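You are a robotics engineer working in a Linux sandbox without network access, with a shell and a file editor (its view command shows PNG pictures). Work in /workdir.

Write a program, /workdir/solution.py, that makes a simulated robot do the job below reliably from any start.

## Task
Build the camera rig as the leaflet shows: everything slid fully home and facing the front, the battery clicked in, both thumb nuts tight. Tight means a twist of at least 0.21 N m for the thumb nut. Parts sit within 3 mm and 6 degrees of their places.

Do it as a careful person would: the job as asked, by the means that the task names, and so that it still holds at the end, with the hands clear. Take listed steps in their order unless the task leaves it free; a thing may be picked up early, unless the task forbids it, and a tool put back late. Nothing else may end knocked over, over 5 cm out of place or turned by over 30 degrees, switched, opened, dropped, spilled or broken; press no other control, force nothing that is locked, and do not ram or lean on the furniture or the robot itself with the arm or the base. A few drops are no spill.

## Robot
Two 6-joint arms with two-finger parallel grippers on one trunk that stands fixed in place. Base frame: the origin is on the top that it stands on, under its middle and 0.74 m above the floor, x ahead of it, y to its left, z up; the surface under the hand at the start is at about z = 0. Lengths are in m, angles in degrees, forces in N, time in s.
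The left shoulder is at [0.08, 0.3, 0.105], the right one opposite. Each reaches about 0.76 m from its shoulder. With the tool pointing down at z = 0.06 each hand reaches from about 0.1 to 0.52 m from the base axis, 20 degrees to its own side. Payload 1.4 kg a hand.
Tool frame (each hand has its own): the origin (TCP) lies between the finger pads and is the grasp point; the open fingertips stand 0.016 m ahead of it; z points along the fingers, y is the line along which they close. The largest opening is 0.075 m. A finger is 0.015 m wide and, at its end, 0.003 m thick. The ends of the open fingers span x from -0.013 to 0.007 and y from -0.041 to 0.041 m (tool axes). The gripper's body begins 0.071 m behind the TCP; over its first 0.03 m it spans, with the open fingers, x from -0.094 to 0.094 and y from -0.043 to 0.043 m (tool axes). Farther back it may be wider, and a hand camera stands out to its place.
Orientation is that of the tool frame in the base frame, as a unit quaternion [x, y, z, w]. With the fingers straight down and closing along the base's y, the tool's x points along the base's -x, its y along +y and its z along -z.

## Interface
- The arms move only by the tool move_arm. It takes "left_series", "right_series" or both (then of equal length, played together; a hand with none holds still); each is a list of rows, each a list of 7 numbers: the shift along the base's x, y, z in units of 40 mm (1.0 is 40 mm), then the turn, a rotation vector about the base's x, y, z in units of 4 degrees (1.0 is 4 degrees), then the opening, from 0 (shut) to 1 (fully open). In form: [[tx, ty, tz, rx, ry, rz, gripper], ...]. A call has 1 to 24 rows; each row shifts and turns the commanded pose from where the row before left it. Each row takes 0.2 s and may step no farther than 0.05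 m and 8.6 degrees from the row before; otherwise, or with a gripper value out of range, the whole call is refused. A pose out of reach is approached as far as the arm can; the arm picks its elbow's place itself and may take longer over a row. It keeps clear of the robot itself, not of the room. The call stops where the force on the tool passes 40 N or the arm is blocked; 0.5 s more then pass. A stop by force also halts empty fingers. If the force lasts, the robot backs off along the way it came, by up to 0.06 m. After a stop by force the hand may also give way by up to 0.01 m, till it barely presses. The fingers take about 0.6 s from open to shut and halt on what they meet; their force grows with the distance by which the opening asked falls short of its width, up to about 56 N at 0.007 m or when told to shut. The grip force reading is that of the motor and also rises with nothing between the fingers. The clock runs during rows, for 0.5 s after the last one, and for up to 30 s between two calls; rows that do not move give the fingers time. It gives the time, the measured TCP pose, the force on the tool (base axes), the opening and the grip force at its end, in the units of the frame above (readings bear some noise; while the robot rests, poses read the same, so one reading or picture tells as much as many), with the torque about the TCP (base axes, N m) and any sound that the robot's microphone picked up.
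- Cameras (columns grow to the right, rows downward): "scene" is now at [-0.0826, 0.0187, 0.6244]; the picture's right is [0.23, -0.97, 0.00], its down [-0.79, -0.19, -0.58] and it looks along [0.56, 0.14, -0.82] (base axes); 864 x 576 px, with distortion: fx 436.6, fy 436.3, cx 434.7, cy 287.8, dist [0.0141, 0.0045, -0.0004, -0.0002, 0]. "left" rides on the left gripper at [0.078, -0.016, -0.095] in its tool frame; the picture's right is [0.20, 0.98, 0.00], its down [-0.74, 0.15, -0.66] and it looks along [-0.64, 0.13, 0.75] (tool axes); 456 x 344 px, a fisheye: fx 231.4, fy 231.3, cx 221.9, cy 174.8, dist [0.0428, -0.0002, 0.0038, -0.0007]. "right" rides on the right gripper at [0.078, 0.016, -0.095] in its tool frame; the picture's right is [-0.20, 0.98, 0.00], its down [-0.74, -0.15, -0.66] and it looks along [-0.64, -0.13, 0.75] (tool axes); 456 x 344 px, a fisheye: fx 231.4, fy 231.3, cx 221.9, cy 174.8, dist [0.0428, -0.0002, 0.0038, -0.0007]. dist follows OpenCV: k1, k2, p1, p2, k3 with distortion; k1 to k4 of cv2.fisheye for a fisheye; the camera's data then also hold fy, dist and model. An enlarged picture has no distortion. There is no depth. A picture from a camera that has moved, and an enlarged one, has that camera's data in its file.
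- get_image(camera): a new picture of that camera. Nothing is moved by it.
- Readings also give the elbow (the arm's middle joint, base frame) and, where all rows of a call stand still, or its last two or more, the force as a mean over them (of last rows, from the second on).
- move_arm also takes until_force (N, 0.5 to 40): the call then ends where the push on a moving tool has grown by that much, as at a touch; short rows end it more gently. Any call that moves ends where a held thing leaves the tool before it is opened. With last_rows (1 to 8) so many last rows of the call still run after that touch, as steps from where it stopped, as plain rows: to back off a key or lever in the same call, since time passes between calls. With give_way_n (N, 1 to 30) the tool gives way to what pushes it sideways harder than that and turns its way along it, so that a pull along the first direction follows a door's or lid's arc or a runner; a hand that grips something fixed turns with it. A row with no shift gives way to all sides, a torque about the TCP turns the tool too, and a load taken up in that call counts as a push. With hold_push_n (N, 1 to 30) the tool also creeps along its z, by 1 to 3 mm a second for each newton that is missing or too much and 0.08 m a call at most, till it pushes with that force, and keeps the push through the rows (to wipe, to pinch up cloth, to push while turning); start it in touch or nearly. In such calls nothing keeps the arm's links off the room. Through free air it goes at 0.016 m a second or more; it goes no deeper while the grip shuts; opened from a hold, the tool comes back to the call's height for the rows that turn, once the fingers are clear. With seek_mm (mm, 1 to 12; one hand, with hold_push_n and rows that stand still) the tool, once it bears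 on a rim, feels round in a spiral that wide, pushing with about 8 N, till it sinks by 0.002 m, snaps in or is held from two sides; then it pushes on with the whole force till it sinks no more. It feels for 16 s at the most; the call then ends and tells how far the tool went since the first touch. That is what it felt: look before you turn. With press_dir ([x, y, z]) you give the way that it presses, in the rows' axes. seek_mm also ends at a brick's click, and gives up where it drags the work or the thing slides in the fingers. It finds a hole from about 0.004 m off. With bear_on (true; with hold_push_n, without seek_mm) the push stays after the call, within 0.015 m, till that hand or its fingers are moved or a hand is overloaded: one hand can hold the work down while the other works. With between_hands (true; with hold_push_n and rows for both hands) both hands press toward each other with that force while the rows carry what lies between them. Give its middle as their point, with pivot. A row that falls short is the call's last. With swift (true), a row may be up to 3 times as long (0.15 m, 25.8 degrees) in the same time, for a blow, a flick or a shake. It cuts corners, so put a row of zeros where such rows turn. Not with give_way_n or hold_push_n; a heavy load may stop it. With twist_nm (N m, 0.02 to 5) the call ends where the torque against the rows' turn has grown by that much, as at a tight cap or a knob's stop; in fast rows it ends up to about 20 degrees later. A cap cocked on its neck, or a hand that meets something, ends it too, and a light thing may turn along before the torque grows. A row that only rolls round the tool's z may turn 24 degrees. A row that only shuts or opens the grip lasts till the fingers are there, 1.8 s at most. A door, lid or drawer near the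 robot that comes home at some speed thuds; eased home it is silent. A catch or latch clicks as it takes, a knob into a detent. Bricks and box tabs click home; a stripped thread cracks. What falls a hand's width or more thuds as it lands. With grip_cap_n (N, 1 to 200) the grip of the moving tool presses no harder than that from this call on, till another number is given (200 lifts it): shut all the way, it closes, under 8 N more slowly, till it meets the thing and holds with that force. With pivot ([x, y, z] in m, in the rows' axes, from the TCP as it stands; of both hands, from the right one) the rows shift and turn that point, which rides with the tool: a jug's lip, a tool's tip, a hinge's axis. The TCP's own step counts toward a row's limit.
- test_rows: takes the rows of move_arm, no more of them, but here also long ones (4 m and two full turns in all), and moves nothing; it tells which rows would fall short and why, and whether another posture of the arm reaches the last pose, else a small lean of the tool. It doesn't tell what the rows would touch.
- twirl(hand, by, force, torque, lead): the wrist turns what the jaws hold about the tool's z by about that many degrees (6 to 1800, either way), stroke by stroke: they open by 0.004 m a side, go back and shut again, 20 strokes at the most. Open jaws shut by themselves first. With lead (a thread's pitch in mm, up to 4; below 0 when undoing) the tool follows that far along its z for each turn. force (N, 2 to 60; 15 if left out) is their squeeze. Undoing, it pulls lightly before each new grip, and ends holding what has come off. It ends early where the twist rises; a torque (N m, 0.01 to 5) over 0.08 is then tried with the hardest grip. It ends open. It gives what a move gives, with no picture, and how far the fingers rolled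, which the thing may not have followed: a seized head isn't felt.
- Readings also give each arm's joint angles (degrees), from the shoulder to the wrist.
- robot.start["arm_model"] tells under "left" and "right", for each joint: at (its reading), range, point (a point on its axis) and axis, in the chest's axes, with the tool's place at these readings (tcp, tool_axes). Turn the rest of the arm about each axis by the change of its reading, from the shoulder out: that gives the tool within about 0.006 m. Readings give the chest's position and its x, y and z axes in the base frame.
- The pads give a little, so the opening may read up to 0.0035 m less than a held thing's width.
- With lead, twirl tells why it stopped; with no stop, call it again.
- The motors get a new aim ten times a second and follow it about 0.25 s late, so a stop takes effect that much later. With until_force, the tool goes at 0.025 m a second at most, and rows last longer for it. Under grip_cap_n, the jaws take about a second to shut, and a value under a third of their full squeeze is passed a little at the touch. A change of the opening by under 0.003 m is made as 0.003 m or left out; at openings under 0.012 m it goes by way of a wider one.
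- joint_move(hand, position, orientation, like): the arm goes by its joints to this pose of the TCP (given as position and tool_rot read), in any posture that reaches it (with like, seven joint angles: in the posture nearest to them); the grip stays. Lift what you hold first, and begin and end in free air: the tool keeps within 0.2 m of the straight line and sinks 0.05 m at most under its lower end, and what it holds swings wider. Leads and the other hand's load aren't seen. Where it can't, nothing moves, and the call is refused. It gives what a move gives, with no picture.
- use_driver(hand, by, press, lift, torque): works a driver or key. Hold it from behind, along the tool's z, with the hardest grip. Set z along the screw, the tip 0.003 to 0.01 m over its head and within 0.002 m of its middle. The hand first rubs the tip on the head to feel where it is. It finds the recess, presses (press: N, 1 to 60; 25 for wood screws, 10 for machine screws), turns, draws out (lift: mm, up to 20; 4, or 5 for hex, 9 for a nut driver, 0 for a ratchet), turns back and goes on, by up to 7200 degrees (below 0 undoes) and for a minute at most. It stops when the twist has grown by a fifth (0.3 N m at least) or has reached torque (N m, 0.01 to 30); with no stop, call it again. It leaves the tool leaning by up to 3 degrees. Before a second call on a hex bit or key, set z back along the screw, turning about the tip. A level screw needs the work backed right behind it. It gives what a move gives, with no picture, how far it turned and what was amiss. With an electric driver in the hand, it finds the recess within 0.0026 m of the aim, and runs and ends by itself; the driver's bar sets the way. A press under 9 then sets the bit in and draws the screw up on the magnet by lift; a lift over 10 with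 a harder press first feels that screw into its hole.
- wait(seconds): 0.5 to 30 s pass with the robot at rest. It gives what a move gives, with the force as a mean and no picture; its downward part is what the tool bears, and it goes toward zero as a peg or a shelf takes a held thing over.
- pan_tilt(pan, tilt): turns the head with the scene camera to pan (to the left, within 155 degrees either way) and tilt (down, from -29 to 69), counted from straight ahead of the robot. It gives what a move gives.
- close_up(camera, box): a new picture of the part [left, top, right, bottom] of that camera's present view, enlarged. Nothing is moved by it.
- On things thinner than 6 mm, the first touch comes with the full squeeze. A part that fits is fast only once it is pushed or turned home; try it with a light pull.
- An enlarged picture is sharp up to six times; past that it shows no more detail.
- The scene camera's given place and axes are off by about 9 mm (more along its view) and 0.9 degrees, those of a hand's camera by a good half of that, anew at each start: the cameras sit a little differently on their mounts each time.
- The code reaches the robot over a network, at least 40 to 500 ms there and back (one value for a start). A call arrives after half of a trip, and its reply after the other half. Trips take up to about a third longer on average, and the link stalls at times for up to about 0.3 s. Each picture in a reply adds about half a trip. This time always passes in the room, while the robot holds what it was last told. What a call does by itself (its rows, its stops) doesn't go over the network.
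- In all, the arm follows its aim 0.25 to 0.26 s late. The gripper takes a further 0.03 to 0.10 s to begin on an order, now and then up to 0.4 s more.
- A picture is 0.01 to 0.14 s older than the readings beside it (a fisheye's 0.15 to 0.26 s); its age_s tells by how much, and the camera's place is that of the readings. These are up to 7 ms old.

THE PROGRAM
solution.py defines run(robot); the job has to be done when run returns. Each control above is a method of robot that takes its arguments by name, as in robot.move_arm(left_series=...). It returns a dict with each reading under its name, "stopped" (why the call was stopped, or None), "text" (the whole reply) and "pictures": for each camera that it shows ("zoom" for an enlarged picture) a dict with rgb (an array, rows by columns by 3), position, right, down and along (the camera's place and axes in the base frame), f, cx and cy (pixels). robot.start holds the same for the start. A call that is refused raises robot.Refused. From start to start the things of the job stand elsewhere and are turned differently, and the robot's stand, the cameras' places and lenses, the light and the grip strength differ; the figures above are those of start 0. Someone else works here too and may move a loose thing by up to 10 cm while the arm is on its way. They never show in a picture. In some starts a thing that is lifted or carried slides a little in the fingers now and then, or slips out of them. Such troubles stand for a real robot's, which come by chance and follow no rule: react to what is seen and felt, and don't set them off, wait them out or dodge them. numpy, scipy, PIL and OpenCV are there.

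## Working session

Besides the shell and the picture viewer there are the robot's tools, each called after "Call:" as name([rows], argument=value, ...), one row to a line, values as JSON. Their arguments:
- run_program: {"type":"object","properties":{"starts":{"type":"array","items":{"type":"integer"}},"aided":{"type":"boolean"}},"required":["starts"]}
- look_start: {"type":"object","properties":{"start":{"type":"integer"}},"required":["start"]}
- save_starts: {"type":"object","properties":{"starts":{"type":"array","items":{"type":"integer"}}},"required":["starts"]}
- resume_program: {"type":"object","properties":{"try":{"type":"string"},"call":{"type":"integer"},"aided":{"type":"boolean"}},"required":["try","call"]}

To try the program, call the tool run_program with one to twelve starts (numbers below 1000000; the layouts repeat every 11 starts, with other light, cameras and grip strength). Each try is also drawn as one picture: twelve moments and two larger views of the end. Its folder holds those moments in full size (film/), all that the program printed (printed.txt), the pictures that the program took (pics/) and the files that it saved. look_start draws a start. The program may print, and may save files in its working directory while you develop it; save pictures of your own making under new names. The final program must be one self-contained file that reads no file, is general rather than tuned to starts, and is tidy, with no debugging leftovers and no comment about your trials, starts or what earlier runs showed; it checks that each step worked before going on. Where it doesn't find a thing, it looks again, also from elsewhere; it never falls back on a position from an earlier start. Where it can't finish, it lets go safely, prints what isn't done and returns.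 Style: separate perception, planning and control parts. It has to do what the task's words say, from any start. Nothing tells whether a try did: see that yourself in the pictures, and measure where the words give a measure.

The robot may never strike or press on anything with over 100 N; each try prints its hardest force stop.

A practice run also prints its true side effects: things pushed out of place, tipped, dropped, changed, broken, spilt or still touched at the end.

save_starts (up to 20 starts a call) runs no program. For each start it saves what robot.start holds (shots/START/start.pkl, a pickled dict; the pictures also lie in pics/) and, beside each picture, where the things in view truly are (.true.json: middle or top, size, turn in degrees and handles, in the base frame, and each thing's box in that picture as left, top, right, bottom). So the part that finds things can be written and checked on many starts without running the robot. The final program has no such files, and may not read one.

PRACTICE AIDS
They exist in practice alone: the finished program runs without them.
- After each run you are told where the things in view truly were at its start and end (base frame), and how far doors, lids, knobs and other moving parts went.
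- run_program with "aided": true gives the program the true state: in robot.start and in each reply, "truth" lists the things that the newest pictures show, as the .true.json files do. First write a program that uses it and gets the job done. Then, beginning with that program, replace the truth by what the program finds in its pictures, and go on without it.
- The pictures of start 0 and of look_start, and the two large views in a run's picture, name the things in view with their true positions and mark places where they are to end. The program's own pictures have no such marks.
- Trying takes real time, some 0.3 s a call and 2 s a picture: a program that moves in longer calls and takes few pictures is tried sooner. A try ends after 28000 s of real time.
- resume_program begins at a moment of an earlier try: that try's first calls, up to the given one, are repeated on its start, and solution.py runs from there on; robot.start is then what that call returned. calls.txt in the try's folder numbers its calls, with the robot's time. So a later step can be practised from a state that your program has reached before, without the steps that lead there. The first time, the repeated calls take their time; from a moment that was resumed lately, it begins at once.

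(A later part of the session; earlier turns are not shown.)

```bash
cd /workdir && cat src/d_vision.py src/d_wsearch.py
```

```text
# =====================================================================================
# Perception: fitting models to the edges in pictures
# =====================================================================================

class View:
    """A picture with its lens and with the camera's place as the robot gives it."""

    def __init__(self, picture, camera):
        self.camera, self.rgb = camera, np.asarray(picture["rgb"])
        axes = np.array([picture["right"], picture["down"], picture["along"]], float).T
        self.given = pose(picture["position"], Rotation.from_matrix(axes).as_matrix())
        self.f = float(picture["f"])
        self.scale = np.array([self.f, picture.get("fy", self.f)], float)
        self.centre = np.array([picture["cx"], picture["cy"]], float)
        self.lens, self.dist = picture.get("model"), picture.get("dist")
        self.size = np.array(self.rgb.shape[1::-1])
        self._levels = []

    def project(self, points):
        """Pixels of points given in the camera's own axes."""
        z = points[..., 2:]
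        if self.lens == "fisheye":
            radius = np.linalg.norm(points[..., :2], axis=-1, keepdims=True) + 1e-12
            angle = np.minimum(np.arctan2(radius, z), 1.5)
            flat = points[..., :2] / radius * angle * np.polyval([*self.dist[::-1], 1], angle ** 2)
        else:
            flat = points[..., :2] / np.maximum(z, 1e-3)
            if self.lens is not None:
                k1, k2, p1, p2, k3 = self.dist
                square = (flat ** 2).sum(-1, keepdims=True)
                skew = 2 * flat * (flat @ [p2, p1])[..., None] + square * [p2, p1]
                flat = flat * np.polyval([k3, k2, k1, 1], square) + skew
        return flat * self.scale + self.centre

    def shows(self, pixels, border=2.0):
        inside = ((pixels > border) & (pixels < self.size - 1 - border)).all(-1)
        if self.lens == "fisheye":
            inside &= np.linalg.norm(pixels - self.centre, axis=-1) < 1.08 * self.f - border
        return inside

    def level(self, n):
        """The picture's log colours, halved n times."""
        if not self._levels:
            self._levels.append(np.log(cv2.GaussianBlur(self.rgb.astype(np.float32), (0, 0), 0.7) + DARK_FLOOR))
        while len(self._levels) <= n:
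            self._levels.append(cv2.pyrDown(self._levels[-1]))
        return self._levels[n]

    def sample(self, pixels, n=0):
        """Log colours at pixels (..., 2) of the full picture."""
        at = (pixels / 2 ** n).astype(np.float32).reshape(len(pixels), -1, 2)
        found = cv2.remap(self.level(n), at, None, cv2.INTER_LINEAR, borderMode=cv2.BORDER_REPLICATE)
        return found.reshape(pixels.shape[:-1] + (3,))


DARK_FLOOR = 12.0


def trace(models, poses, eye, rays):
    """What rays from an eye hit first: distances, normals, log colours and the models' numbers."""
    t = np.where(rays[:, 2] < -1e-3, -(eye[2] + 0.3 * MM) / np.minimum(rays[:, 2], -1e-3), np.inf)
    normals, which = np.tile(Z, (len(rays), 1)), np.full(len(rays), -1)
    colours = np.where(t[:, None] < 1.2, np.array(TABLE_COLOUR, float), np.nan)
    for i, (model, T) in enumerate(zip(models, poses)):
        hit, normal, solid = model.cast((eye - T[:3, 3]) @ T[:3, :3], rays @ T[:3, :3])
        first = hit < t
        t[first], which[first] = hit[first], i
        normals[first], colours[first] = normal[first] @ T[:3, :3].T, model.colours[solid[first]]
    return t, normals, np.log(colours + DARK_FLOOR), which


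class Edges:
    """The edge points of some models that one view should show."""

    def __init__(self, view, camera, models, poses, wanted, spacing, limit=260):
        eye, to_camera = camera[:3, 3], inv(camera)
        found = [(np.zeros((0, 3)),) * 3 + (np.zeros(0, int), np.zeros(0))]
        for i in wanted:
            T = poses[i]
            sharp, points, tangents = models[i].outline(apply(inv(T), eye))
            sharp, points, tangents = apply(T, sharp), apply(T, points), tangents @ T[:3, :3].T
            local = apply(to_camera, points)
            pixels = view.project(local)
            length = np.linalg.norm(view.project(local + Model.STEP * tangents @ camera[:3, :3]) - pixels, axis=1)
            length *= view.shows(pixels, 4) & (local[:, 2] > 0.02)
            gap = max(spacing, length.sum() / (2 * limit))
            keep = np.flatnonzero(np.diff(np.floor(np.cumsum(np.minimum(length / gap, 1))), prepend=0) > 0)
            found.append((sharp[keep], points[keep], tangents[keep], np.full(len(keep), i),
                          Model.STEP * np.maximum(1, gap / length[keep])))
        sharp, points, tangents, body, span = [np.concatenate(column) for column in zip(*found)]
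        distance = np.linalg.norm(sharp - eye, axis=1)
        rays = unit(sharp - eye)
        across = unit(np.cross(rays, tangents))
        offset = across * (0.25 * MM / distance[:, None])
        t, normals, colours, which = [a.reshape((2, len(rays)) + a.shape[1:]) for a in
                                      trace(models, poses, eye, unit(np.vstack([rays + offset, rays - offset])))]
        slack = 0.5 * MM + 0.6 * MM / np.maximum(np.abs((normals * rays).sum(-1)), 0.06)
        step = colours[0] - colours[1]
        bend = (normals[0] * normals[1]).sum(1) < 0.9
        jump = np.minimum(t.max(0), 9) - np.minimum(t.min(0), 9) > 2 * MM + slack.max(0)
        paint = np.nan_to_num(np.abs(step).max(1), nan=1) > 0.2
        keep = ((t > distance - slack).all(0) & ((which == body) & (t < distance + slack)).any(0)
                & (bend | jump | paint))
        self.view, self.points, self.body, self.span = view, points[keep], body[keep], span[keep]
        self.step, self.distance, across = np.nan_to_num(step[keep]), distance[keep], across[keep]
        self.plain = (~paint & ~bend)[keep]
        local = apply(to_camera, self.points)
        self.pixels = view.project(local)
        slopes = np.stack([view.project(local + 1e-5 * axis) - self.pixels for axis in camera[:3, :3]], 2) / 1e-5
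        along = unit((slopes @ tangents[keep, :, None])[..., 0])
        self.normals = along[:, ::-1] * [1, -1]
        self.normals *= np.sign((self.normals * (slopes @ across[..., None])[..., 0]).sum(1))[:, None]
        self.gradient = (self.normals[:, None] @ slopes)[:, 0]

    def peaks(self, level, reach, count=5):
        """The picture's edges across each point: their offsets in pixels and how well they suit it (0 to 1)."""
        size = 2 ** level
        offsets = np.arange(-reach - 2, reach + 3) * size
        along = self.normals[:, ::-1] * [1, -1]
        pixels = (self.pixels[:, None, None] + offsets[:, None, None] * self.normals[:, None, None]
                  + (np.arange(-2, 3) * 1.3 * size)[:, None] * along[:, None, None])
        colours = self.view.sample(pixels, level)
        slope = colours[:, 2:] - colours[:, :-2]
        mean = slope.mean(2)
        light = mean.mean(2)
        expected_light = self.step.mean(1, keepdims=True)
        expected_hue = self.step - expected_light
        wrong_way = (np.abs(expected_light) > 0.7) & (light * expected_light < 0)
        grey = np.abs(light) * np.where(wrong_way, 0.15, 1.0)
        hue = np.maximum(((mean - light[..., None]) * unit(expected_hue)[:, None]).sum(2), 0)
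        coloured = np.linalg.norm(expected_hue, axis=1, keepdims=True) > 0.3
        strength = np.where(coloured, 0.8 * hue + 0.03 * grey, grey)
        skew = np.abs((colours[:, 1:-1, 3:] - colours[:, 1:-1, :2]).mean((2, 3))) * 0.5
        before, here, after = strength[:, :-2], strength[:, 1:-1], strength[:, 2:]
        weight = here ** 2 / (here ** 2 + 0.03 ** 2 + (1.5 * skew[:, 1:-1]) ** 2)
        weight *= 0.6 + 0.4 * here / (here + 0.15)
        weight *= (here > before) & (here >= after) & self.view.shows(pixels[:, 2:-2, 2], size)
        between = np.clip(0.5 * (before - after) / np.minimum(before - 2 * here + after, -1e-9), -0.5, 0.5)
        best = np.argsort(-weight, axis=1)[:, :count]
        return (np.take_along_axis(offsets[2:-2] + between * size, best, 1),
                np.take_along_axis(weight, best, 1))


class Fit:
    """Finds the unknowns that make models lie on the edges of pictures.

    place(x) gives the cameras' poses and the bodies' poses; x has a normal prior.
    Only the wanted bodies are fitted, the others just hide them.
    """

    def __init__(self, views, models, wanted, place, covariance, start=None):
        self.views, self.models, self.wanted, self.place = views, models, list(wanted), place
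        self.prior = np.linalg.inv(covariance)
        self.x = np.zeros(len(covariance)) if start is None else np.array(start, float)
        self.covariance = covariance
        self.random = np.random.default_rng(0)
        self.support, self.length, self.score = {}, {}, 0.0

    def motions(self):
        """Poses of cameras and bodies, and their twists per unknown."""
        cameras, poses = self.place(self.x)
        frames = np.array([*cameras, *poses])
        twists = np.zeros((len(frames), 6, len(self.x)))
        back = np.linalg.inv(frames)
        for k in range(len(self.x)):
            moved = self.place(self.x + 1e-6 * np.eye(len(self.x))[k])
            change = (np.array([*moved[0], *moved[1]]) - frames) @ back / 1e-6
            twists[:, :, k] = change[:, [0, 1, 2, 2, 0, 1], [3, 3, 3, 1, 2, 0]]
        return cameras, poses, twists[:len(cameras)], twists[len(cameras):]

    def measure(self, spread, spacing):
        """Edge candidates for all model points, searched as far as the covariance `spread` lets them stray."""
        cameras, poses, camera_twists, body_twists = self.motions()
        rows = []
        for view, camera, camera_twist in zip(self.views, cameras, camera_twists):
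            edges = Edges(view, camera, self.models, poses, self.wanted, spacing)
            if not len(edges.points):
                continue
            lever = np.hstack([edges.gradient, np.cross(edges.points, edges.gradient)])
            slopes = (lever[:, None] @ (body_twists[edges.body] - camera_twist))[:, 0]
            stray = 2.5 * np.percentile(np.sqrt(((slopes @ spread) * slopes).sum(1)), 85) + 3
            level = int(np.clip(np.ceil(np.log2(stray / 22)), 0, 3))
            offsets, weights = edges.peaks(level, int(min(stray / 2 ** level, 30)) + 1, 6)
            per_metre = np.linalg.norm(edges.gradient, axis=1)
            noise = np.hypot(0.8 * 2 ** level, 0.25 * MM * per_metre)
            worth = np.minimum(edges.span / (6 * MM), 1) * np.where(edges.plain, 0.4, 1.0)
            rows.append((slopes / noise[:, None], offsets / noise[:, None], weights, worth, edges.body, edges.span))
        return [np.concatenate(column) for column in zip(*rows)] if rows else None

    def search(self, slopes, offsets, weights, worth, spread):
        """The best step within the spread, by sifting random steps."""
        pick = self.random.permutation(len(slopes))[:350]
        share = worth[pick] * worth.sum() / worth[pick].sum()
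        slopes, half = slopes[pick].astype(np.float32), 80
        grid = np.arange(-half, half + 1) / 2
        row = (np.arange(len(pick)) * len(grid) + half)[None]
        root = np.linalg.cholesky(spread + 1e-14 * np.eye(len(spread)))
        steps = self.random.normal(size=(2500, len(spread))) @ root.T * 1.1
        for width, stride in ((2.2, 0.45), (1.8, 0.3), (1.5, 0.2), (1.3, 0.12), (1.1, 0.07), (1.0, 0.04)):
            table = (weights[pick, :, None] * np.exp(-0.5 * ((grid - offsets[pick, :, None]) / width) ** 2)).max(1)
            table = (np.log(0.25 + table) * share[:, None]).astype(np.float32).ravel()
            index = np.clip(np.rint(2 * steps.astype(np.float32) @ slopes.T), -half, half).astype(np.int32)
            total = self.x + steps
            value = table[index + row].sum(1) - 0.5 * ((total @ self.prior) * total).sum(1)
            best = steps[np.argsort(-value)[:40]]
            fresh = self.random.normal(size=(800, len(spread))) @ root.T * stride * self.random.uniform(0.2, 1, (800, 1))
            mates = best[self.random.integers(0, 40, (2, 800))]
            fresh += (mates[0] - mates[1]) * self.random.uniform(0, 0.8, (800, 1))
            steps = np.vstack([best, np.tile(best, (20, 1)) + fresh])
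        return best[0]

    def settle(self, step, slopes, offsets, weights, worth, body, span):
        for width in (2.0, 1.6, 1.3, 1.1, 1.0, 1.0, 1.0):
            near = weights * np.exp(-0.5 * ((offsets - (slopes @ step)[:, None]) / width) ** 2)
            trust = near / (near.sum(1, keepdims=True) + 0.25) * worth[:, None]
            information = slopes.T @ (slopes * trust.sum(1)[:, None]) + self.prior
            step = np.linalg.solve(information, slopes.T @ (trust * offsets).sum(1) - self.prior @ self.x)
        self.x, self.covariance = self.x + step, np.linalg.inv(information)
        match = near.max(1)
        for i in self.wanted:
            mine = body == i
            self.length[i] = span[mine].sum()
            self.support[i] = (match * worth)[mine].sum() / (worth[mine].sum() + 1e-9)
        self.score = (np.log(0.25 + match) * worth).sum() / worth.sum() - math.log(0.25)

    def run(self, spread=None, searches=2, spacing=5.0):
        spread = self.covariance if spread is None else spread
        for round_ in range(searches + 2):
            found = self.measure(spread, spacing)
            if found is None:
                self.support, self.length = {i: 0.0 for i in self.wanted}, {i: 0.0 for i in self.wanted}
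                break
            step = self.search(*found[:4], spread) if round_ < searches else np.zeros(len(self.x))
            self.settle(step, *found)
            narrowed = spread / 9 + self.covariance
            spread = narrowed if round_ + 1 < searches else 2 * self.covariance
        return self


# =====================================================================================
# Perception: searching a picture for things that rest on the table
# =====================================================================================

SLANTS = 8
TABLE_LOG = np.log(np.array(TABLE_COLOUR) + DARK_FLOOR)
TABLE_GRID = np.array([(x, y, 0) for x in np.arange(-0.1, 0.9, 0.01) for y in np.arange(-0.9, 0.9, 0.01)])


def paint_class(paint):
    """0 for a coloured paint, 1 for a dark one and 2 for a light grey, from its log colour against the table's."""
    return 0 if np.linalg.norm(paint - paint.mean()) > 0.3 else 1 if paint.mean() < -0.45 else 2


def paint_match(colours, paint):
    """How well log colours suit a paint (0 to 1); both are taken against the lit table."""
    level = colours.mean(-1)
    hue = colours - level[..., None]
    strength = np.linalg.norm(hue, axis=-1)
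    if paint_class(paint) == 0:
        cosine = hue @ unit(paint - paint.mean()).astype(np.float32) / (strength + 1e-6)
        return np.clip((strength - 0.13) / 0.17, 0, 1) * np.exp((cosine - 1) / (11 * DEG) ** 2)
    grey = 1 / (1 + (strength / 0.25) ** 4)
    return grey * np.clip((-0.3 - level) / 0.3, 0, 1) if paint_class(paint) == 1 else grey


def edge_maps(colours):
    """For each slant, how clearly an edge runs across it (0 to 1)."""
    across, down = [cv2.Sobel(colours, -1, *order, scale=1 / 8) for order in ((1, 0), (0, 1))]
    xx, yy, xy = (across * across).mean(-1), (down * down).mean(-1), (across * down).mean(-1)
    power = xx + yy + 1e-9
    clear = power / (power + 0.035 ** 2) * (power > 0.3 * cv2.dilate(power, np.ones((3, 3))))
    return [clear * ((c * c * xx + s * s * yy + 2 * c * s * xy) / power) ** 4
            for c, s in ((math.cos(a), math.sin(a)) for a in np.arange(SLANTS) * math.pi / SLANTS)]


def table_white(view, camera):
    """The log colour of the lit table in a picture."""
    local = apply(inv(camera), TABLE_GRID)
    pixels = view.project(local)
    shown = np.flatnonzero(view.shows(pixels) & (local[:, 2] > 0.02))
    if len(shown) < 8:
        return TABLE_LOG
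    shown = shown[np.argsort(np.linalg.norm(TABLE_GRID[shown] - 0.3 * X, axis=1))[:len(shown) // 2]]
    colours = view.sample(pixels[shown][None])[0]
    return np.median(colours[colours.mean(1) >= np.percentile(colours.mean(1), 60)], axis=0)


class Guess(NamedTuple):
    score: float
    pose: np.ndarray


class Pattern:
    """How a model that rests on the table in one way looks from all round.

    A picture is cut into rings round the point under its camera. Within a ring a thing looks the same at any bearing,
    so its edges and paints are looked up for all bearings at once.
    """

    RING = 0.09

    def __init__(self, model, resting, sweep):
        self.model, self.cell = model, max(2 * MM, model.radius / 28)
        self.poses = [turn(Z, yaw * DEG) @ resting for yaw in range(0, sweep, 10)]
        self.paints = np.unique(np.log(np.vstack([model.colours, TABLE_COLOUR]) + DARK_FLOOR), axis=0) - TABLE_LOG
        self._marks = {}

    def marks(self, T, eye):
        """Groups of points, each with the number of the map in which it should show."""
        middle = apply(T, self.model.centre)
        along, size = unit(middle - eye), 2.3 * self.model.radius / np.linalg.norm(middle - eye)
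        view = View(dict(rgb=np.zeros((200, 200, 3), np.uint8), position=eye, right=Y, down=np.cross(along, Y),
                         along=along, f=170 / size, cx=100, cy=100), None)
        edges = Edges(view, view.given, [self.model], [T], [0], 2.0, 50)
        slants = np.rint(np.arctan2(-edges.normals[:, 1], edges.normals[:, 0]) * SLANTS / math.pi).astype(int) % SLANTS
        outline = view.project(apply(inv(view.given) @ T, self.model.corners))
        spans = np.linspace(outline.min(0) - 12, outline.max(0) + 12, 32).T
        flat = (np.stack(np.meshgrid(*spans), -1).reshape(-1, 2) - view.centre) / view.f
        rays = unit(np.column_stack([flat, np.ones(len(flat))])) @ view.given[:3, :3].T
        t, _, colours, _ = trace([self.model], [T], eye, rays)
        seen = np.isfinite(colours).all(1)
        paints = np.abs(colours[seen, None] - TABLE_LOG - self.paints).sum(2).argmin(1)
        points, classes = eye + t[seen, None] * rays[seen], np.array([paint_class(paint) for paint in self.paints])[paints]
        members = [np.random.default_rng(0).permutation(np.flatnonzero(classes == i))[:24] for i in range(3)]
        return [(edges.points, slants)] + [(points[chosen], SLANTS + paints[chosen]) for chosen in members if len(chosen) > 4]

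    def offsets(self, number, reach, height):
        """Bearings and depressions of the marks of one pose, against those of its foot, and their maps."""
        eye, depression = np.array([-reach, 0, height]), math.atan2(height, reach)
        key = number, round(depression / (8 * DEG)), height > 0.5
        if key not in self._marks:
            self._marks[key] = self.marks(self.poses[number], eye)
        for points, maps in self._marks[key]:
            x, y, z = (points - eye).T
            yield np.arctan2(y, x), np.arctan2(-z, np.hypot(x, y)) - depression, maps

    def search_ring(self, view, camera, white, reach, allowed):
        eye = camera[:3, 3]
        distance, depression = math.hypot(reach, eye[2]), math.atan2(eye[2], reach)
        bearing_step, row_step = self.cell / reach, self.cell / distance
        heading = math.atan2(*(camera[:2, 2] - camera[:2, 1])[::-1])
        bearings = heading + np.arange(-math.pi, math.pi, bearing_step)
        feet = eye * [1, 1, 0] + reach * np.column_stack([np.cos(bearings), np.sin(bearings), 0 * bearings])
        local = apply(inv(camera), feet)
        wanted = np.flatnonzero(view.shows(view.project(local)) & (local[:, 2] > 0.02) & allowed(feet, self.RING * reach / 2))
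        if not len(wanted):
            return []
        groups = [[(np.rint(across / bearing_step).astype(int), np.rint(down / row_step).astype(int), maps)
                   for across, down, maps in self.offsets(number, reach, eye[2])] for number in range(len(self.poses))]
        left, top = [min(group[i].min(initial=0) for marks in groups for group in marks) for i in (0, 1)]
        right, bottom = [max(group[i].max(initial=0) for marks in groups for group in marks) for i in (0, 1)]
        half = int(self.RING / 4 * math.sin(2 * depression) / row_step) + 1
        columns = bearings[wanted[0]] + np.arange(left, np.ptp(wanted) + right + 1) * bearing_step
        rows = depression + np.arange(top - half, bottom + half + 1)[:, None] * row_step
        rays = np.stack(np.broadcast_arrays(np.cos(rows) * np.cos(columns), np.cos(rows) * np.sin(columns), -np.sin(rows)), -1)
        pixels = view.project(rays @ camera[:3, :3])
        colours = view.sample(pixels, int(np.clip(math.log2(row_step * view.f) + 0.4, 0, 3))) - white.astype(np.float32)
        shown = view.shows(pixels)
        maps = [found * shown for found in edge_maps(colours)] + [paint_match(colours, paint) * shown for paint in self.paints]
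        maps = np.array([cv2.dilate((250 * found).astype(np.uint8), np.ones((3, 3))) for found in maps])
        windows = np.lib.stride_tricks.sliding_window_view(maps, (2 * half + 1, np.ptp(wanted) + 1), axis=(1, 2))
        scores = np.ones((len(groups),) + windows.shape[3:], np.float32)
        for score, marks in zip(scores, groups):
            for i, (across, down, numbers) in enumerate(marks):
                share = windows[numbers, down - top, across - left].sum(0, dtype=np.uint16) / np.float32(250 * len(numbers) + 1)
                score *= 0.1 + 0.9 * share if i else share
        scores = ndimage.uniform_filter(scores, (1, 3, 3), mode="nearest")
        peaks = np.argwhere((scores > 0.12) & (scores == ndimage.maximum_filter(scores, (3, 5, 5), mode=("wrap", "nearest", "nearest"))))
        found = []
        for number, row, column in peaks[np.argsort(-scores[tuple(peaks.T)])[:60]]:
            out = shift(x=eye[2] / math.tan(rows[row - top, 0]))
            found.append(Guess(scores[number, row, column], flat_pose(*eye[:2], columns[column - left]) @ out @ self.poses[number]))
        return found

    def search(self, view, camera, allowed):
        """Guesses where a picture shows the thing. allowed(points, slack) tells where on the table it may be."""
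        height, white = camera[2, 3], table_white(view, camera)
        reaches = np.exp(np.arange(math.log(max(0.17 * height, 1.3 * self.model.radius)), math.log(min(1.2, 2.6 * height)), self.RING))
        return [guess for reach in reaches for guess in self.search_ring(view, camera, white, reach, allowed)]
```

```bash
cd /workdir && cat src/e_belief.py src/f_world.py
```

```text
# =====================================================================================
# Perception: one Kalman filter for the arms, the cameras and the things
# =====================================================================================

def adjoint(T):
    """Takes a twist from the axes of a pose to the axes that the pose is given in."""
    x, y, z = T[:3, 3]
    A = np.zeros((6, 6))
    A[:3, :3] = A[3:, 3:] = T[:3, :3]
    A[:3, 3:] = np.array([[0, -z, y], [z, 0, -x], [-y, x, 0]]) @ T[:3, :3]
    return A


def scatter(deviations, axes):
    """The covariance of a frame's twist, from its deviations about some axes within the frame."""
    root = adjoint(axes) * deviations
    return root @ root.T


class Belief:
    """The joint covariance of the errors of all frames."""

    def __init__(self):
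        self.owners, self.covariance = [], np.zeros((0, 0))

    def add(self, owner, deviations):
        first = len(self.covariance)
        self.owners.append(owner)
        self.covariance = np.pad(self.covariance, (0, len(deviations)))
        slots = slice(first, len(self.covariance))
        self.covariance[slots, slots] = np.diag(deviations ** 2)
        return slots

    def transform(self, slots, rows):
        """Makes some unknowns stand for the given combinations of all unknowns."""
        self.covariance[slots] = rows @ self.covariance
        self.covariance[:, slots] = self.covariance @ rows.T

    def scale(self, slots, factor):
        self.covariance[slots] *= factor
        self.covariance[:, slots] *= factor

    def update(self, frame, origin, seen, information, pull):
        """Takes in a measurement of a frame's pose against an origin, as a twist from the pose `seen`."""
        total = np.zeros(len(self.covariance))
        for _ in range(2):
            slopes = frame.slopes(origin)
            across = self.covariance @ slopes.T
            gain = across @ np.linalg.inv(np.eye(6) + information @ slopes @ across)
            present = pose_twist(inv(seen) @ frame.pose_in(origin))
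            step = gain @ (pull + information @ (slopes @ total - present)) - total
            for owner in self.owners:
                owner.nudge(step[owner.slots])
            total += step
        self.covariance = self.covariance - gain @ information @ across.T
        self.covariance = (self.covariance + self.covariance.T) / 2


class Frame:
    """A pose that is fixed to a parent (None: the table) and is known up to a small twist."""

    def __init__(self, belief, parent, local, deviations):
        self.belief, self.parent, self.local = belief, parent, local
        self.slots = belief.add(self, deviations)

    def pose(self):
        return self.local if self.parent is None else self.parent.pose() @ self.local

    def pose_in(self, origin):
        return self.pose() if origin is None else inv(origin.pose()) @ self.pose()

    def twists(self):
        """How the frame moves, in base axes, with each unknown of the belief."""
        twists = np.zeros((6, len(self.belief.covariance))) if self.parent is None else self.parent.twists()
        twists[:, self.slots] += adjoint(self.pose())
        return twists

    def slopes(self, origin):
        """How the frame moves against an origin, in its own axes, with each unknown."""
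        return adjoint(inv(self.pose())) @ (self.twists() - (0 if origin is None else origin.twists()))

    def doubt(self, origin):
        slopes = self.slopes(origin)
        return slopes @ self.belief.covariance @ slopes.T

    def nudge(self, step):
        self.local = self.local @ twist_pose(step)

    def attach(self, parent):
        """Lets the frame move with another parent from now on."""
        self.belief.transform(self.slots, self.slopes(parent))
        self.parent, self.local = parent, self.pose_in(parent)

    def place(self, parent, local, deviations):
        """Forgets where the frame was."""
        self.parent, self.local = parent, local
        self.belief.scale(self.slots, 0.0)
        self.loosen(deviations)

    def relabel(self, symmetry):
        """Describes the same thing by axes that are turned by one of its symmetries."""
        rows = np.zeros((6, len(self.belief.covariance)))
        rows[:, self.slots] = adjoint(inv(symmetry))
        self.belief.transform(self.slots, rows)
        self.local = self.local @ symmetry

    def loosen(self, deviations, axes=np.eye(4)):
        """Allows for an unseen motion, given about some axes within the frame."""
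        self.belief.covariance[self.slots, self.slots] += scatter(deviations, axes)

    def expect(self, origin, local, deviations, axes=np.eye(4)):
        """Takes in that the frame has about this pose against an origin."""
        root = adjoint(inv(axes)) / deviations[:, None]
        self.belief.update(self, origin, local, root.T @ root, np.zeros(6))


class Links:
    """The chain of an arm. Unknown are its footing, each joint's zero, and how each bends under its load."""

    MASSES = np.array([1.47, 0.98, 0.47, 0.4, 0.7])
    BACKLASH = 0.12 * DEG

    def __init__(self, belief, kinematics, q):
        self.kinematics, self.q, self.play = kinematics, q, 0.0
        self.base = Frame(belief, None, pose(kinematics.base, rot(-0.8 * DEG * Y)),
                          spread_of([30, 15, 15], [0.35, 0.4, 0.15]))
        self.errors = DEG * np.array([0, 0.25, 0.35, 0, 0, 0, 0, 0.045, 0.02, 0.47, 1.2, 0])
        self.slots = belief.add(self, DEG * np.array([0.4, 0.4, 0.7, 2.5, 1.4, 2.5, 0, 0.02, 0.03, 0.2, 0.3, 0.4]))

    def read(self, q):
        self.play = np.clip(self.play + q[0] - self.q[0], -self.BACKLASH, self.BACKLASH)
        self.q = q

    def gravity(self, q):
        """The torque that the arm's own weight puts on each joint."""
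        points, axes, T = self.kinematics.chain(q)
        hand = T[..., :3, 3] - 0.04 * T[..., :3, 0] - 0.1 * T[..., :3, 2]
        centres = np.concatenate([(points[..., 1:4, :] + points[..., 2:5, :]) / 2, points[..., 4:5, :], hand[..., None, :]], -2)
        carried = np.triu(np.ones((6, 6)))[:, 1:] * self.MASSES * 9.81
        moment = carried @ centres - carried.sum(1)[:, None] * points
        return moment[..., 0] * axes[..., 1] - moment[..., 1] * axes[..., 0]

    def bends(self, q):
        """True joint angles less the read ones."""
        return self.errors[:6] + self.errors[6:] * self.gravity(q)

    def footing(self):
        return self.base.pose() @ pose(-self.kinematics.base)

    def true_angles(self):
        return self.q + self.bends(self.q) - self.play * np.eye(6)[0]

    def pose(self):
        return self.footing() @ self.kinematics.tool(self.true_angles())

    def twists(self):
        points, axes, _ = self.kinematics.chain(self.true_angles())
        joints = adjoint(self.footing()) @ np.hstack([np.cross(points, axes), axes]).T
        twists = self.base.twists()
        twists[:, self.slots] += np.hstack([joints, joints * self.gravity(self.q)])
        return twists

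    def nudge(self, step):
        self.errors = self.errors + step


class Slack(Frame):
    """What the chain's model leaves out; it changes as the arm moves."""

    SIZE = spread_of(1.0, 0.3)

    def __init__(self, belief, links):
        super().__init__(belief, links, np.eye(4), self.SIZE)

    def fade(self, travel):
        keep = math.exp(-travel / 0.2 - min(travel / 0.05, 0.06))
        self.local = twist_pose(keep * pose_twist(self.local))
        self.belief.scale(self.slots, keep)
        self.loosen(self.SIZE * math.sqrt(1 - keep ** 2))


class Body(Frame):
    """One of the things. `grasp` tells how it is held, `joint` where it has been fitted, `astray` that it is missed."""

    def __init__(self, belief, kind, local, deviations):
        super().__init__(belief, None, local, deviations)
        self.kind, self.model = kind, MODELS[kind]
        self.grasp, self.joint, self.astray, self.setbacks = None, None, False, 0

    def relabel(self, symmetry):
        super().relabel(symmetry)
        if self.grasp is not None:
            self.grasp = self.grasp._replace(tool=inv(symmetry) @ self.grasp.tool)

    def centre(self):
        return apply(self.pose(), self.model.centre)

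    def pieces(self):
        return [(self.model, np.eye(4))]

    def level_axes(self):
        """Axes at the thing's middle that lie like those of the base."""
        return pose(self.model.centre, self.pose()[:3, :3].T)

    def play(self):
        """How the thing may have moved unseen: in the fingers, on its host or on the table."""
        if self.grasp is not None:
            return scatter(spread_of([4, 0.1, 4], [0.2, 7, 0.2]), self.grasp.pads())
        if self.parent is not None:
            way = 0.0 if self.joint is None else np.abs(self.joint.way)
            return scatter(spread_of(1 + 3 * way, 1.5), pose(self.model.centre))
        return scatter(spread_of([4, 4, 0.05], [0.05, 0.05, 4]), self.level_axes())


# =====================================================================================
# Perception: the arms, the cameras and the things, kept up to date by looking
# =====================================================================================

WIDEST = 0.075


def tool_reading(reply, hand):
    return pose(reply[hand + "_position"], Rotation.from_quat(reply[hand + "_tool_rot"]).as_matrix())


class Camera(Frame):
    """A camera on its mount; `wide` is a full picture of it, which tells its lens."""

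    def __init__(self, belief, name, parent, local, deviations, wide):
        super().__init__(belief, parent, local, deviations)
        self.name, self.wide = name, wide

    def pixels(self, points):
        return self.wide.project(apply(inv(self.pose()), points))

    def sees(self, point, border=10):
        return apply(inv(self.pose()), point)[2] > 0.03 and bool(self.wide.shows(self.pixels(point), border))

    def window(self, centre, radius):
        """The box in the full picture round a ball, or None if that takes about the whole picture."""
        size = self.wide.size
        pixels = self.pixels(centre + radius * np.vstack([self.pose()[:3, :2].T, -self.pose()[:3, :2].T]))
        shape = size / size[1] if self.name == "scene" else np.ones(2)
        half = max((np.ptp(pixels, axis=0) / shape).max(), size[1] / 7) * shape / 2
        if half[1] > 0.42 * size[1]:
            return None
        middle = np.clip((pixels.min(0) + pixels.max(0)) / 2, half + 1, size - half - 1)
        return [int(round(v)) for v in (*(middle - half), *(middle + half))]


class Arm:
    """What is known of one arm. Its readings place the TCP best in the middle of its field, pointing down."""

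    ZEROED_AT = np.array([0, 25, 75, 80, 0, 0]) * DEG

    def __init__(self, belief, hand, start):
        self.hand, self.kinematics = hand, Kinematics(hand, start["arm_model"][hand])
        reading = tool_reading(start, hand)
        self.q, self.width, self.load = self.kinematics.solve(reading)[0], start[hand + "_gripper_width"], None
        self.links = Links(belief, self.kinematics, self.ZEROED_AT)
        self.tool = Slack(belief, self.links)
        self.tool.expect(None, self.kinematics.tool(self.ZEROED_AT), spread_of(2.5, 90))
        self.links.read(self.q)
        wide = View(start["pictures"][hand], hand)
        self.camera = Camera(belief, hand, self.tool, inv(reading) @ wide.given, spread_of(np.array([4, 4, 7]), 0.35), wide)

    def read(self, reply):
        q = self.kinematics.measure(reply[self.hand + "_joint angles"], tool_reading(reply, self.hand))
        self.tool.fade(stride(self.q, q))
        self.links.read(q)
        self.q, self.width = q, reply[self.hand + "_gripper_width"]

    def true_tool(self, q):
        """Where the tool truly is at these readings."""
        return self.links.footing() @ self.kinematics.tool(q + self.links.bends(q)) @ self.tool.local

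    def posture_for(self, T, rough=False):
        """The readings at which the tool truly has this pose, and their room to the joints' ends."""
        q, room = self.kinematics.solve(inv(self.links.footing()) @ T @ inv(self.tool.local))
        q = q - (self.links.errors[:6] if rough else self.links.bends(q))
        return q, np.minimum(room, np.minimum(q - self.kinematics.low, self.kinematics.high - q).min(-1))

    def tool_for(self, T):
        """The tool's pose that gives the load this pose."""
        return T @ inv(self.load.local)

    def folded(self, swing=110):
        """The posture in which the arm is drawn in, swung so many degrees to its own side."""
        return np.array([-self.kinematics.sign * swing, -25, 100, 75, 0, 0]) * DEG

    def hand_pieces(self, width):
        """Fingers and palm in the tool's axes."""
        return [(finger, shift(y=side * width / 2)) for side, finger in zip(SIDES, FINGERS)] + [(PALMS[self.hand], np.eye(4))]

    def link_piece(self, q):
        rods = [Drum(a / MM, b / MM, radius / MM, WHITE, drawn=False)
                for (a, b), radius in zip(self.kinematics.limbs(q), Kinematics.LIMB_RADII)]
        return Model(rods), inv(self.kinematics.tool(q))

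    def fingers(self):
        return self.hand_pieces(self.width)[:2]

    def pieces(self):
        return self.hand_pieces(self.width) + [self.link_piece(self.q)]


class Sighting:
    """How well a frame's models fit one picture, and what that tells of its pose."""

    def __init__(self, world, view, camera, frame, pieces, leeway=0.0):
        self.frame, self.camera, self.seen = frame, camera, frame.pose_in(camera)
        belief, eye = world.belief, camera.pose()
        corners = np.vstack([apply(local, model.corners) for model, local in pieces])
        centre, radius = corners.mean(0), np.linalg.norm(np.ptp(corners, axis=0)) / 2
        self.floor, self.leeway = scatter(spread_of(0.3, 0.3 * MM / radius / DEG), pose(centre)), leeway
        slopes = frame.slopes(camera)
        prior = slopes @ belief.covariance @ slopes.T + self.floor + leeway
        follow = belief.covariance @ slopes.T @ np.linalg.inv(prior)
        stray = 2.5 * math.sqrt(np.trace(prior[:3, :3]))
        others = [(other.pose(), other.slopes(None) @ follow, parts)
                  for other, parts in world.in_line(camera, frame, apply(frame.pose(), centre), radius + stray)]
        eye_follows = camera.slopes(None) @ follow

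        def place(x):
            moved = eye @ twist_pose(eye_follows @ x)
            own = moved @ self.seen @ twist_pose(x)
            poses = [own @ local for _, local in pieces]
            for T, follows, parts in others:
                T = T @ twist_pose(follows @ x)
                poses += [T @ local for _, local in parts]
            return [moved], poses

        models = [model for model, _ in pieces + [part for *_, parts in others for part in parts]]
        fit = Fit([view], models, range(len(pieces)), place, prior).run(searches=1 + (stray > 3 * MM) + (stray > 0.02))
        self.fit, self.score, self.length = fit, fit.score, sum(fit.length.values())
        self.shown = self.length > min(0.03, 1.5 * radius)
        self.good = self.shown and self.score > 0.5
        sharpness = np.linalg.inv(fit.covariance)
        self.information, self.pull = sharpness - fit.prior, sharpness @ fit.x

    def beats(self, other):
        """Whether this fit, which had more leeway, is clearly the better one."""
        return self.good and self.score > max(0.7, other.score + 0.06 + 0.008 / self.length) and self.length > 0.6 * other.length

    def believe(self):
        self.frame.belief.covariance[self.frame.slots, self.frame.slots] += self.leeway
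        blur = np.linalg.inv(np.eye(6) + self.information @ self.floor)
        self.frame.belief.update(self.frame, self.camera, self.seen, blur @ self.information, blur @ self.pull)


class World:
    """Everything on the table."""

    def __init__(self, robot):
        self.robot, self.belief, self.bodies, self.setbacks = robot, Belief(), [], 0
        self.wall, self.on_table = None, None
        self.arms = [Arm(self.belief, hand, robot.start) for hand in HANDS]
        wide = View(robot.start["pictures"]["scene"], "scene")
        self.neck = Frame(self.belief, None, wide.given, spread_of(0.3, 0.04))
        self.scene = Camera(self.belief, "scene", self.neck, np.eye(4), spread_of(np.array([6, 6, 12]), 0.7), wide)
        self.plates = Body(self.belief, "plates", np.eye(4), spread_of(0.3, 0.03))

    def add(self, kind, T, deviations):
        self.bodies.append(Body(self.belief, kind, T, deviations))
        return self.bodies[-1]

    def of_kind(self, kind):
        return [body for body in self.bodies if body.kind == kind]

    def read(self, reply):
        for arm in self.arms:
            arm.read(reply)

    def loose(self):
        return [body for body in self.bodies if body.kind in HANDLINGS and body.parent is None]

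    def other(self, arm):
        return next(other for other in self.arms if other is not arm)

    def things(self, without=()):
        return [(POLE, np.eye(4))] + [(body.model, body.pose()) for body in self.bodies if body not in without]

    def obstacles(self, arm, without=()):
        """Models and poses of all that an arm has to keep off."""
        other = self.other(arm)
        return self.things([arm.load, *without]) + [(model, other.tool.pose() @ local) for model, local in other.pieces()]

    def obstacles_when_parked(self, arm, without):
        """The same once the other arm is folded away."""
        other = self.other(arm)
        model, local = other.link_piece(other.folded())
        return self.things(without) + [(model, other.true_tool(other.folded()) @ local)]

    def family(self, body):
        """A thing and all that it is fitted on, from the stand up."""
        return (self.family(body.parent) if body.parent in self.bodies else []) + [body]

    def in_line(self, camera, frame, centre, radius):
        """The frames, with their pieces, that a camera sees before or behind a ball."""
        eye = camera.pose()[:3, 3]

        def cone(point, size):
            return unit(point - eye), math.asin(min(1.0, size / np.linalg.norm(point - eye)))

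        axis, angle = cone(centre, radius)
        groups = [(body, body.pieces()) for body in self.bodies] + [(self.plates, [(POLE, np.eye(4))])] * (camera is not self.scene)
        groups += [(arm.tool, arm.fingers() if camera is arm.camera else arm.pieces()) for arm in self.arms]
        for other, pieces in groups:
            cones = [cone(apply(other.pose() @ local, model.centre), model.radius) for model, local in pieces]
            near = [piece for piece, (way, width) in zip(pieces, cones)
                    if width > 1.5 or math.acos(np.clip(way @ axis, -1, 1)) < angle + width]
            if near and other is not frame:
                yield other, near

    def turn_head(self, pan, tilt):
        self.read(self.robot.pan_tilt(pan=float(np.clip(pan, -150, 150)), tilt=float(np.clip(tilt, -25, 68))))
        self.scene.wide = self.picture(self.scene)
        self.neck.place(None, self.scene.wide.given, spread_of(0.3, 0.04))
        return self.scene.wide

    def face(self, point):
        way = point - self.scene.pose()[:3, 3]
        return self.turn_head(math.atan2(point[1], point[0]) / DEG, math.atan2(-way[2], math.hypot(*way[:2])) / DEG)

    def picture(self, camera, centre=None, radius=None):
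        """A new picture: the full one, or a ball enlarged."""
        if camera is self.scene and centre is not None and not camera.sees(centre, 70):
            self.face(centre)
        window = None if centre is None else camera.window(centre, radius)
        if window is None:
            return View(self.robot.get_image(camera=camera.name)["pictures"][camera.name], camera.name)
        return View(self.robot.close_up(camera=camera.name, box=window)["pictures"]["zoom"], camera.name)

    def observe(self, view, camera, body):
        """Refines a thing by a picture; where it does not fit well, it may have moved a little."""
        best = Sighting(self, view, camera, body, body.pieces())
        for factor, enough in ((1.0, 1.0 if body.grasp is None else 1.2), (6.0, 0.75)):
            if best.shown and best.score < enough:
                wider = Sighting(self, view, camera, body, body.pieces(), factor * body.play())
                best = wider if wider.beats(best) else best
        if best.good:
            best.believe()
        return best

    def look(self, camera, bodies, centre=None, radius=None):
        """Takes one picture and refines these bodies by it, one after the other."""
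        view = self.picture(camera, centre, radius)
        return {body: self.observe(view, camera, body) for body in bodies}

    def look_at(self, camera, body, along=()):
        stray = 2.5 * math.sqrt(np.linalg.eigvalsh(body.doubt(camera)[:3, :3])[-1])
        return self.look(camera, [body, *along], body.centre(), body.model.radius + stray + 8 * MM)[body]

    def find_mount(self, arm):
        """Learns where a hand's camera sits from the open fingers that it shows."""
        view = self.picture(arm.camera, apply(arm.tool.pose(), [-0.005, 0, 0]), 0.058)
        sighting = Sighting(self, view, arm.camera, arm.tool, arm.fingers())
        if sighting.good:
            sighting.believe()
        return sighting.good
```

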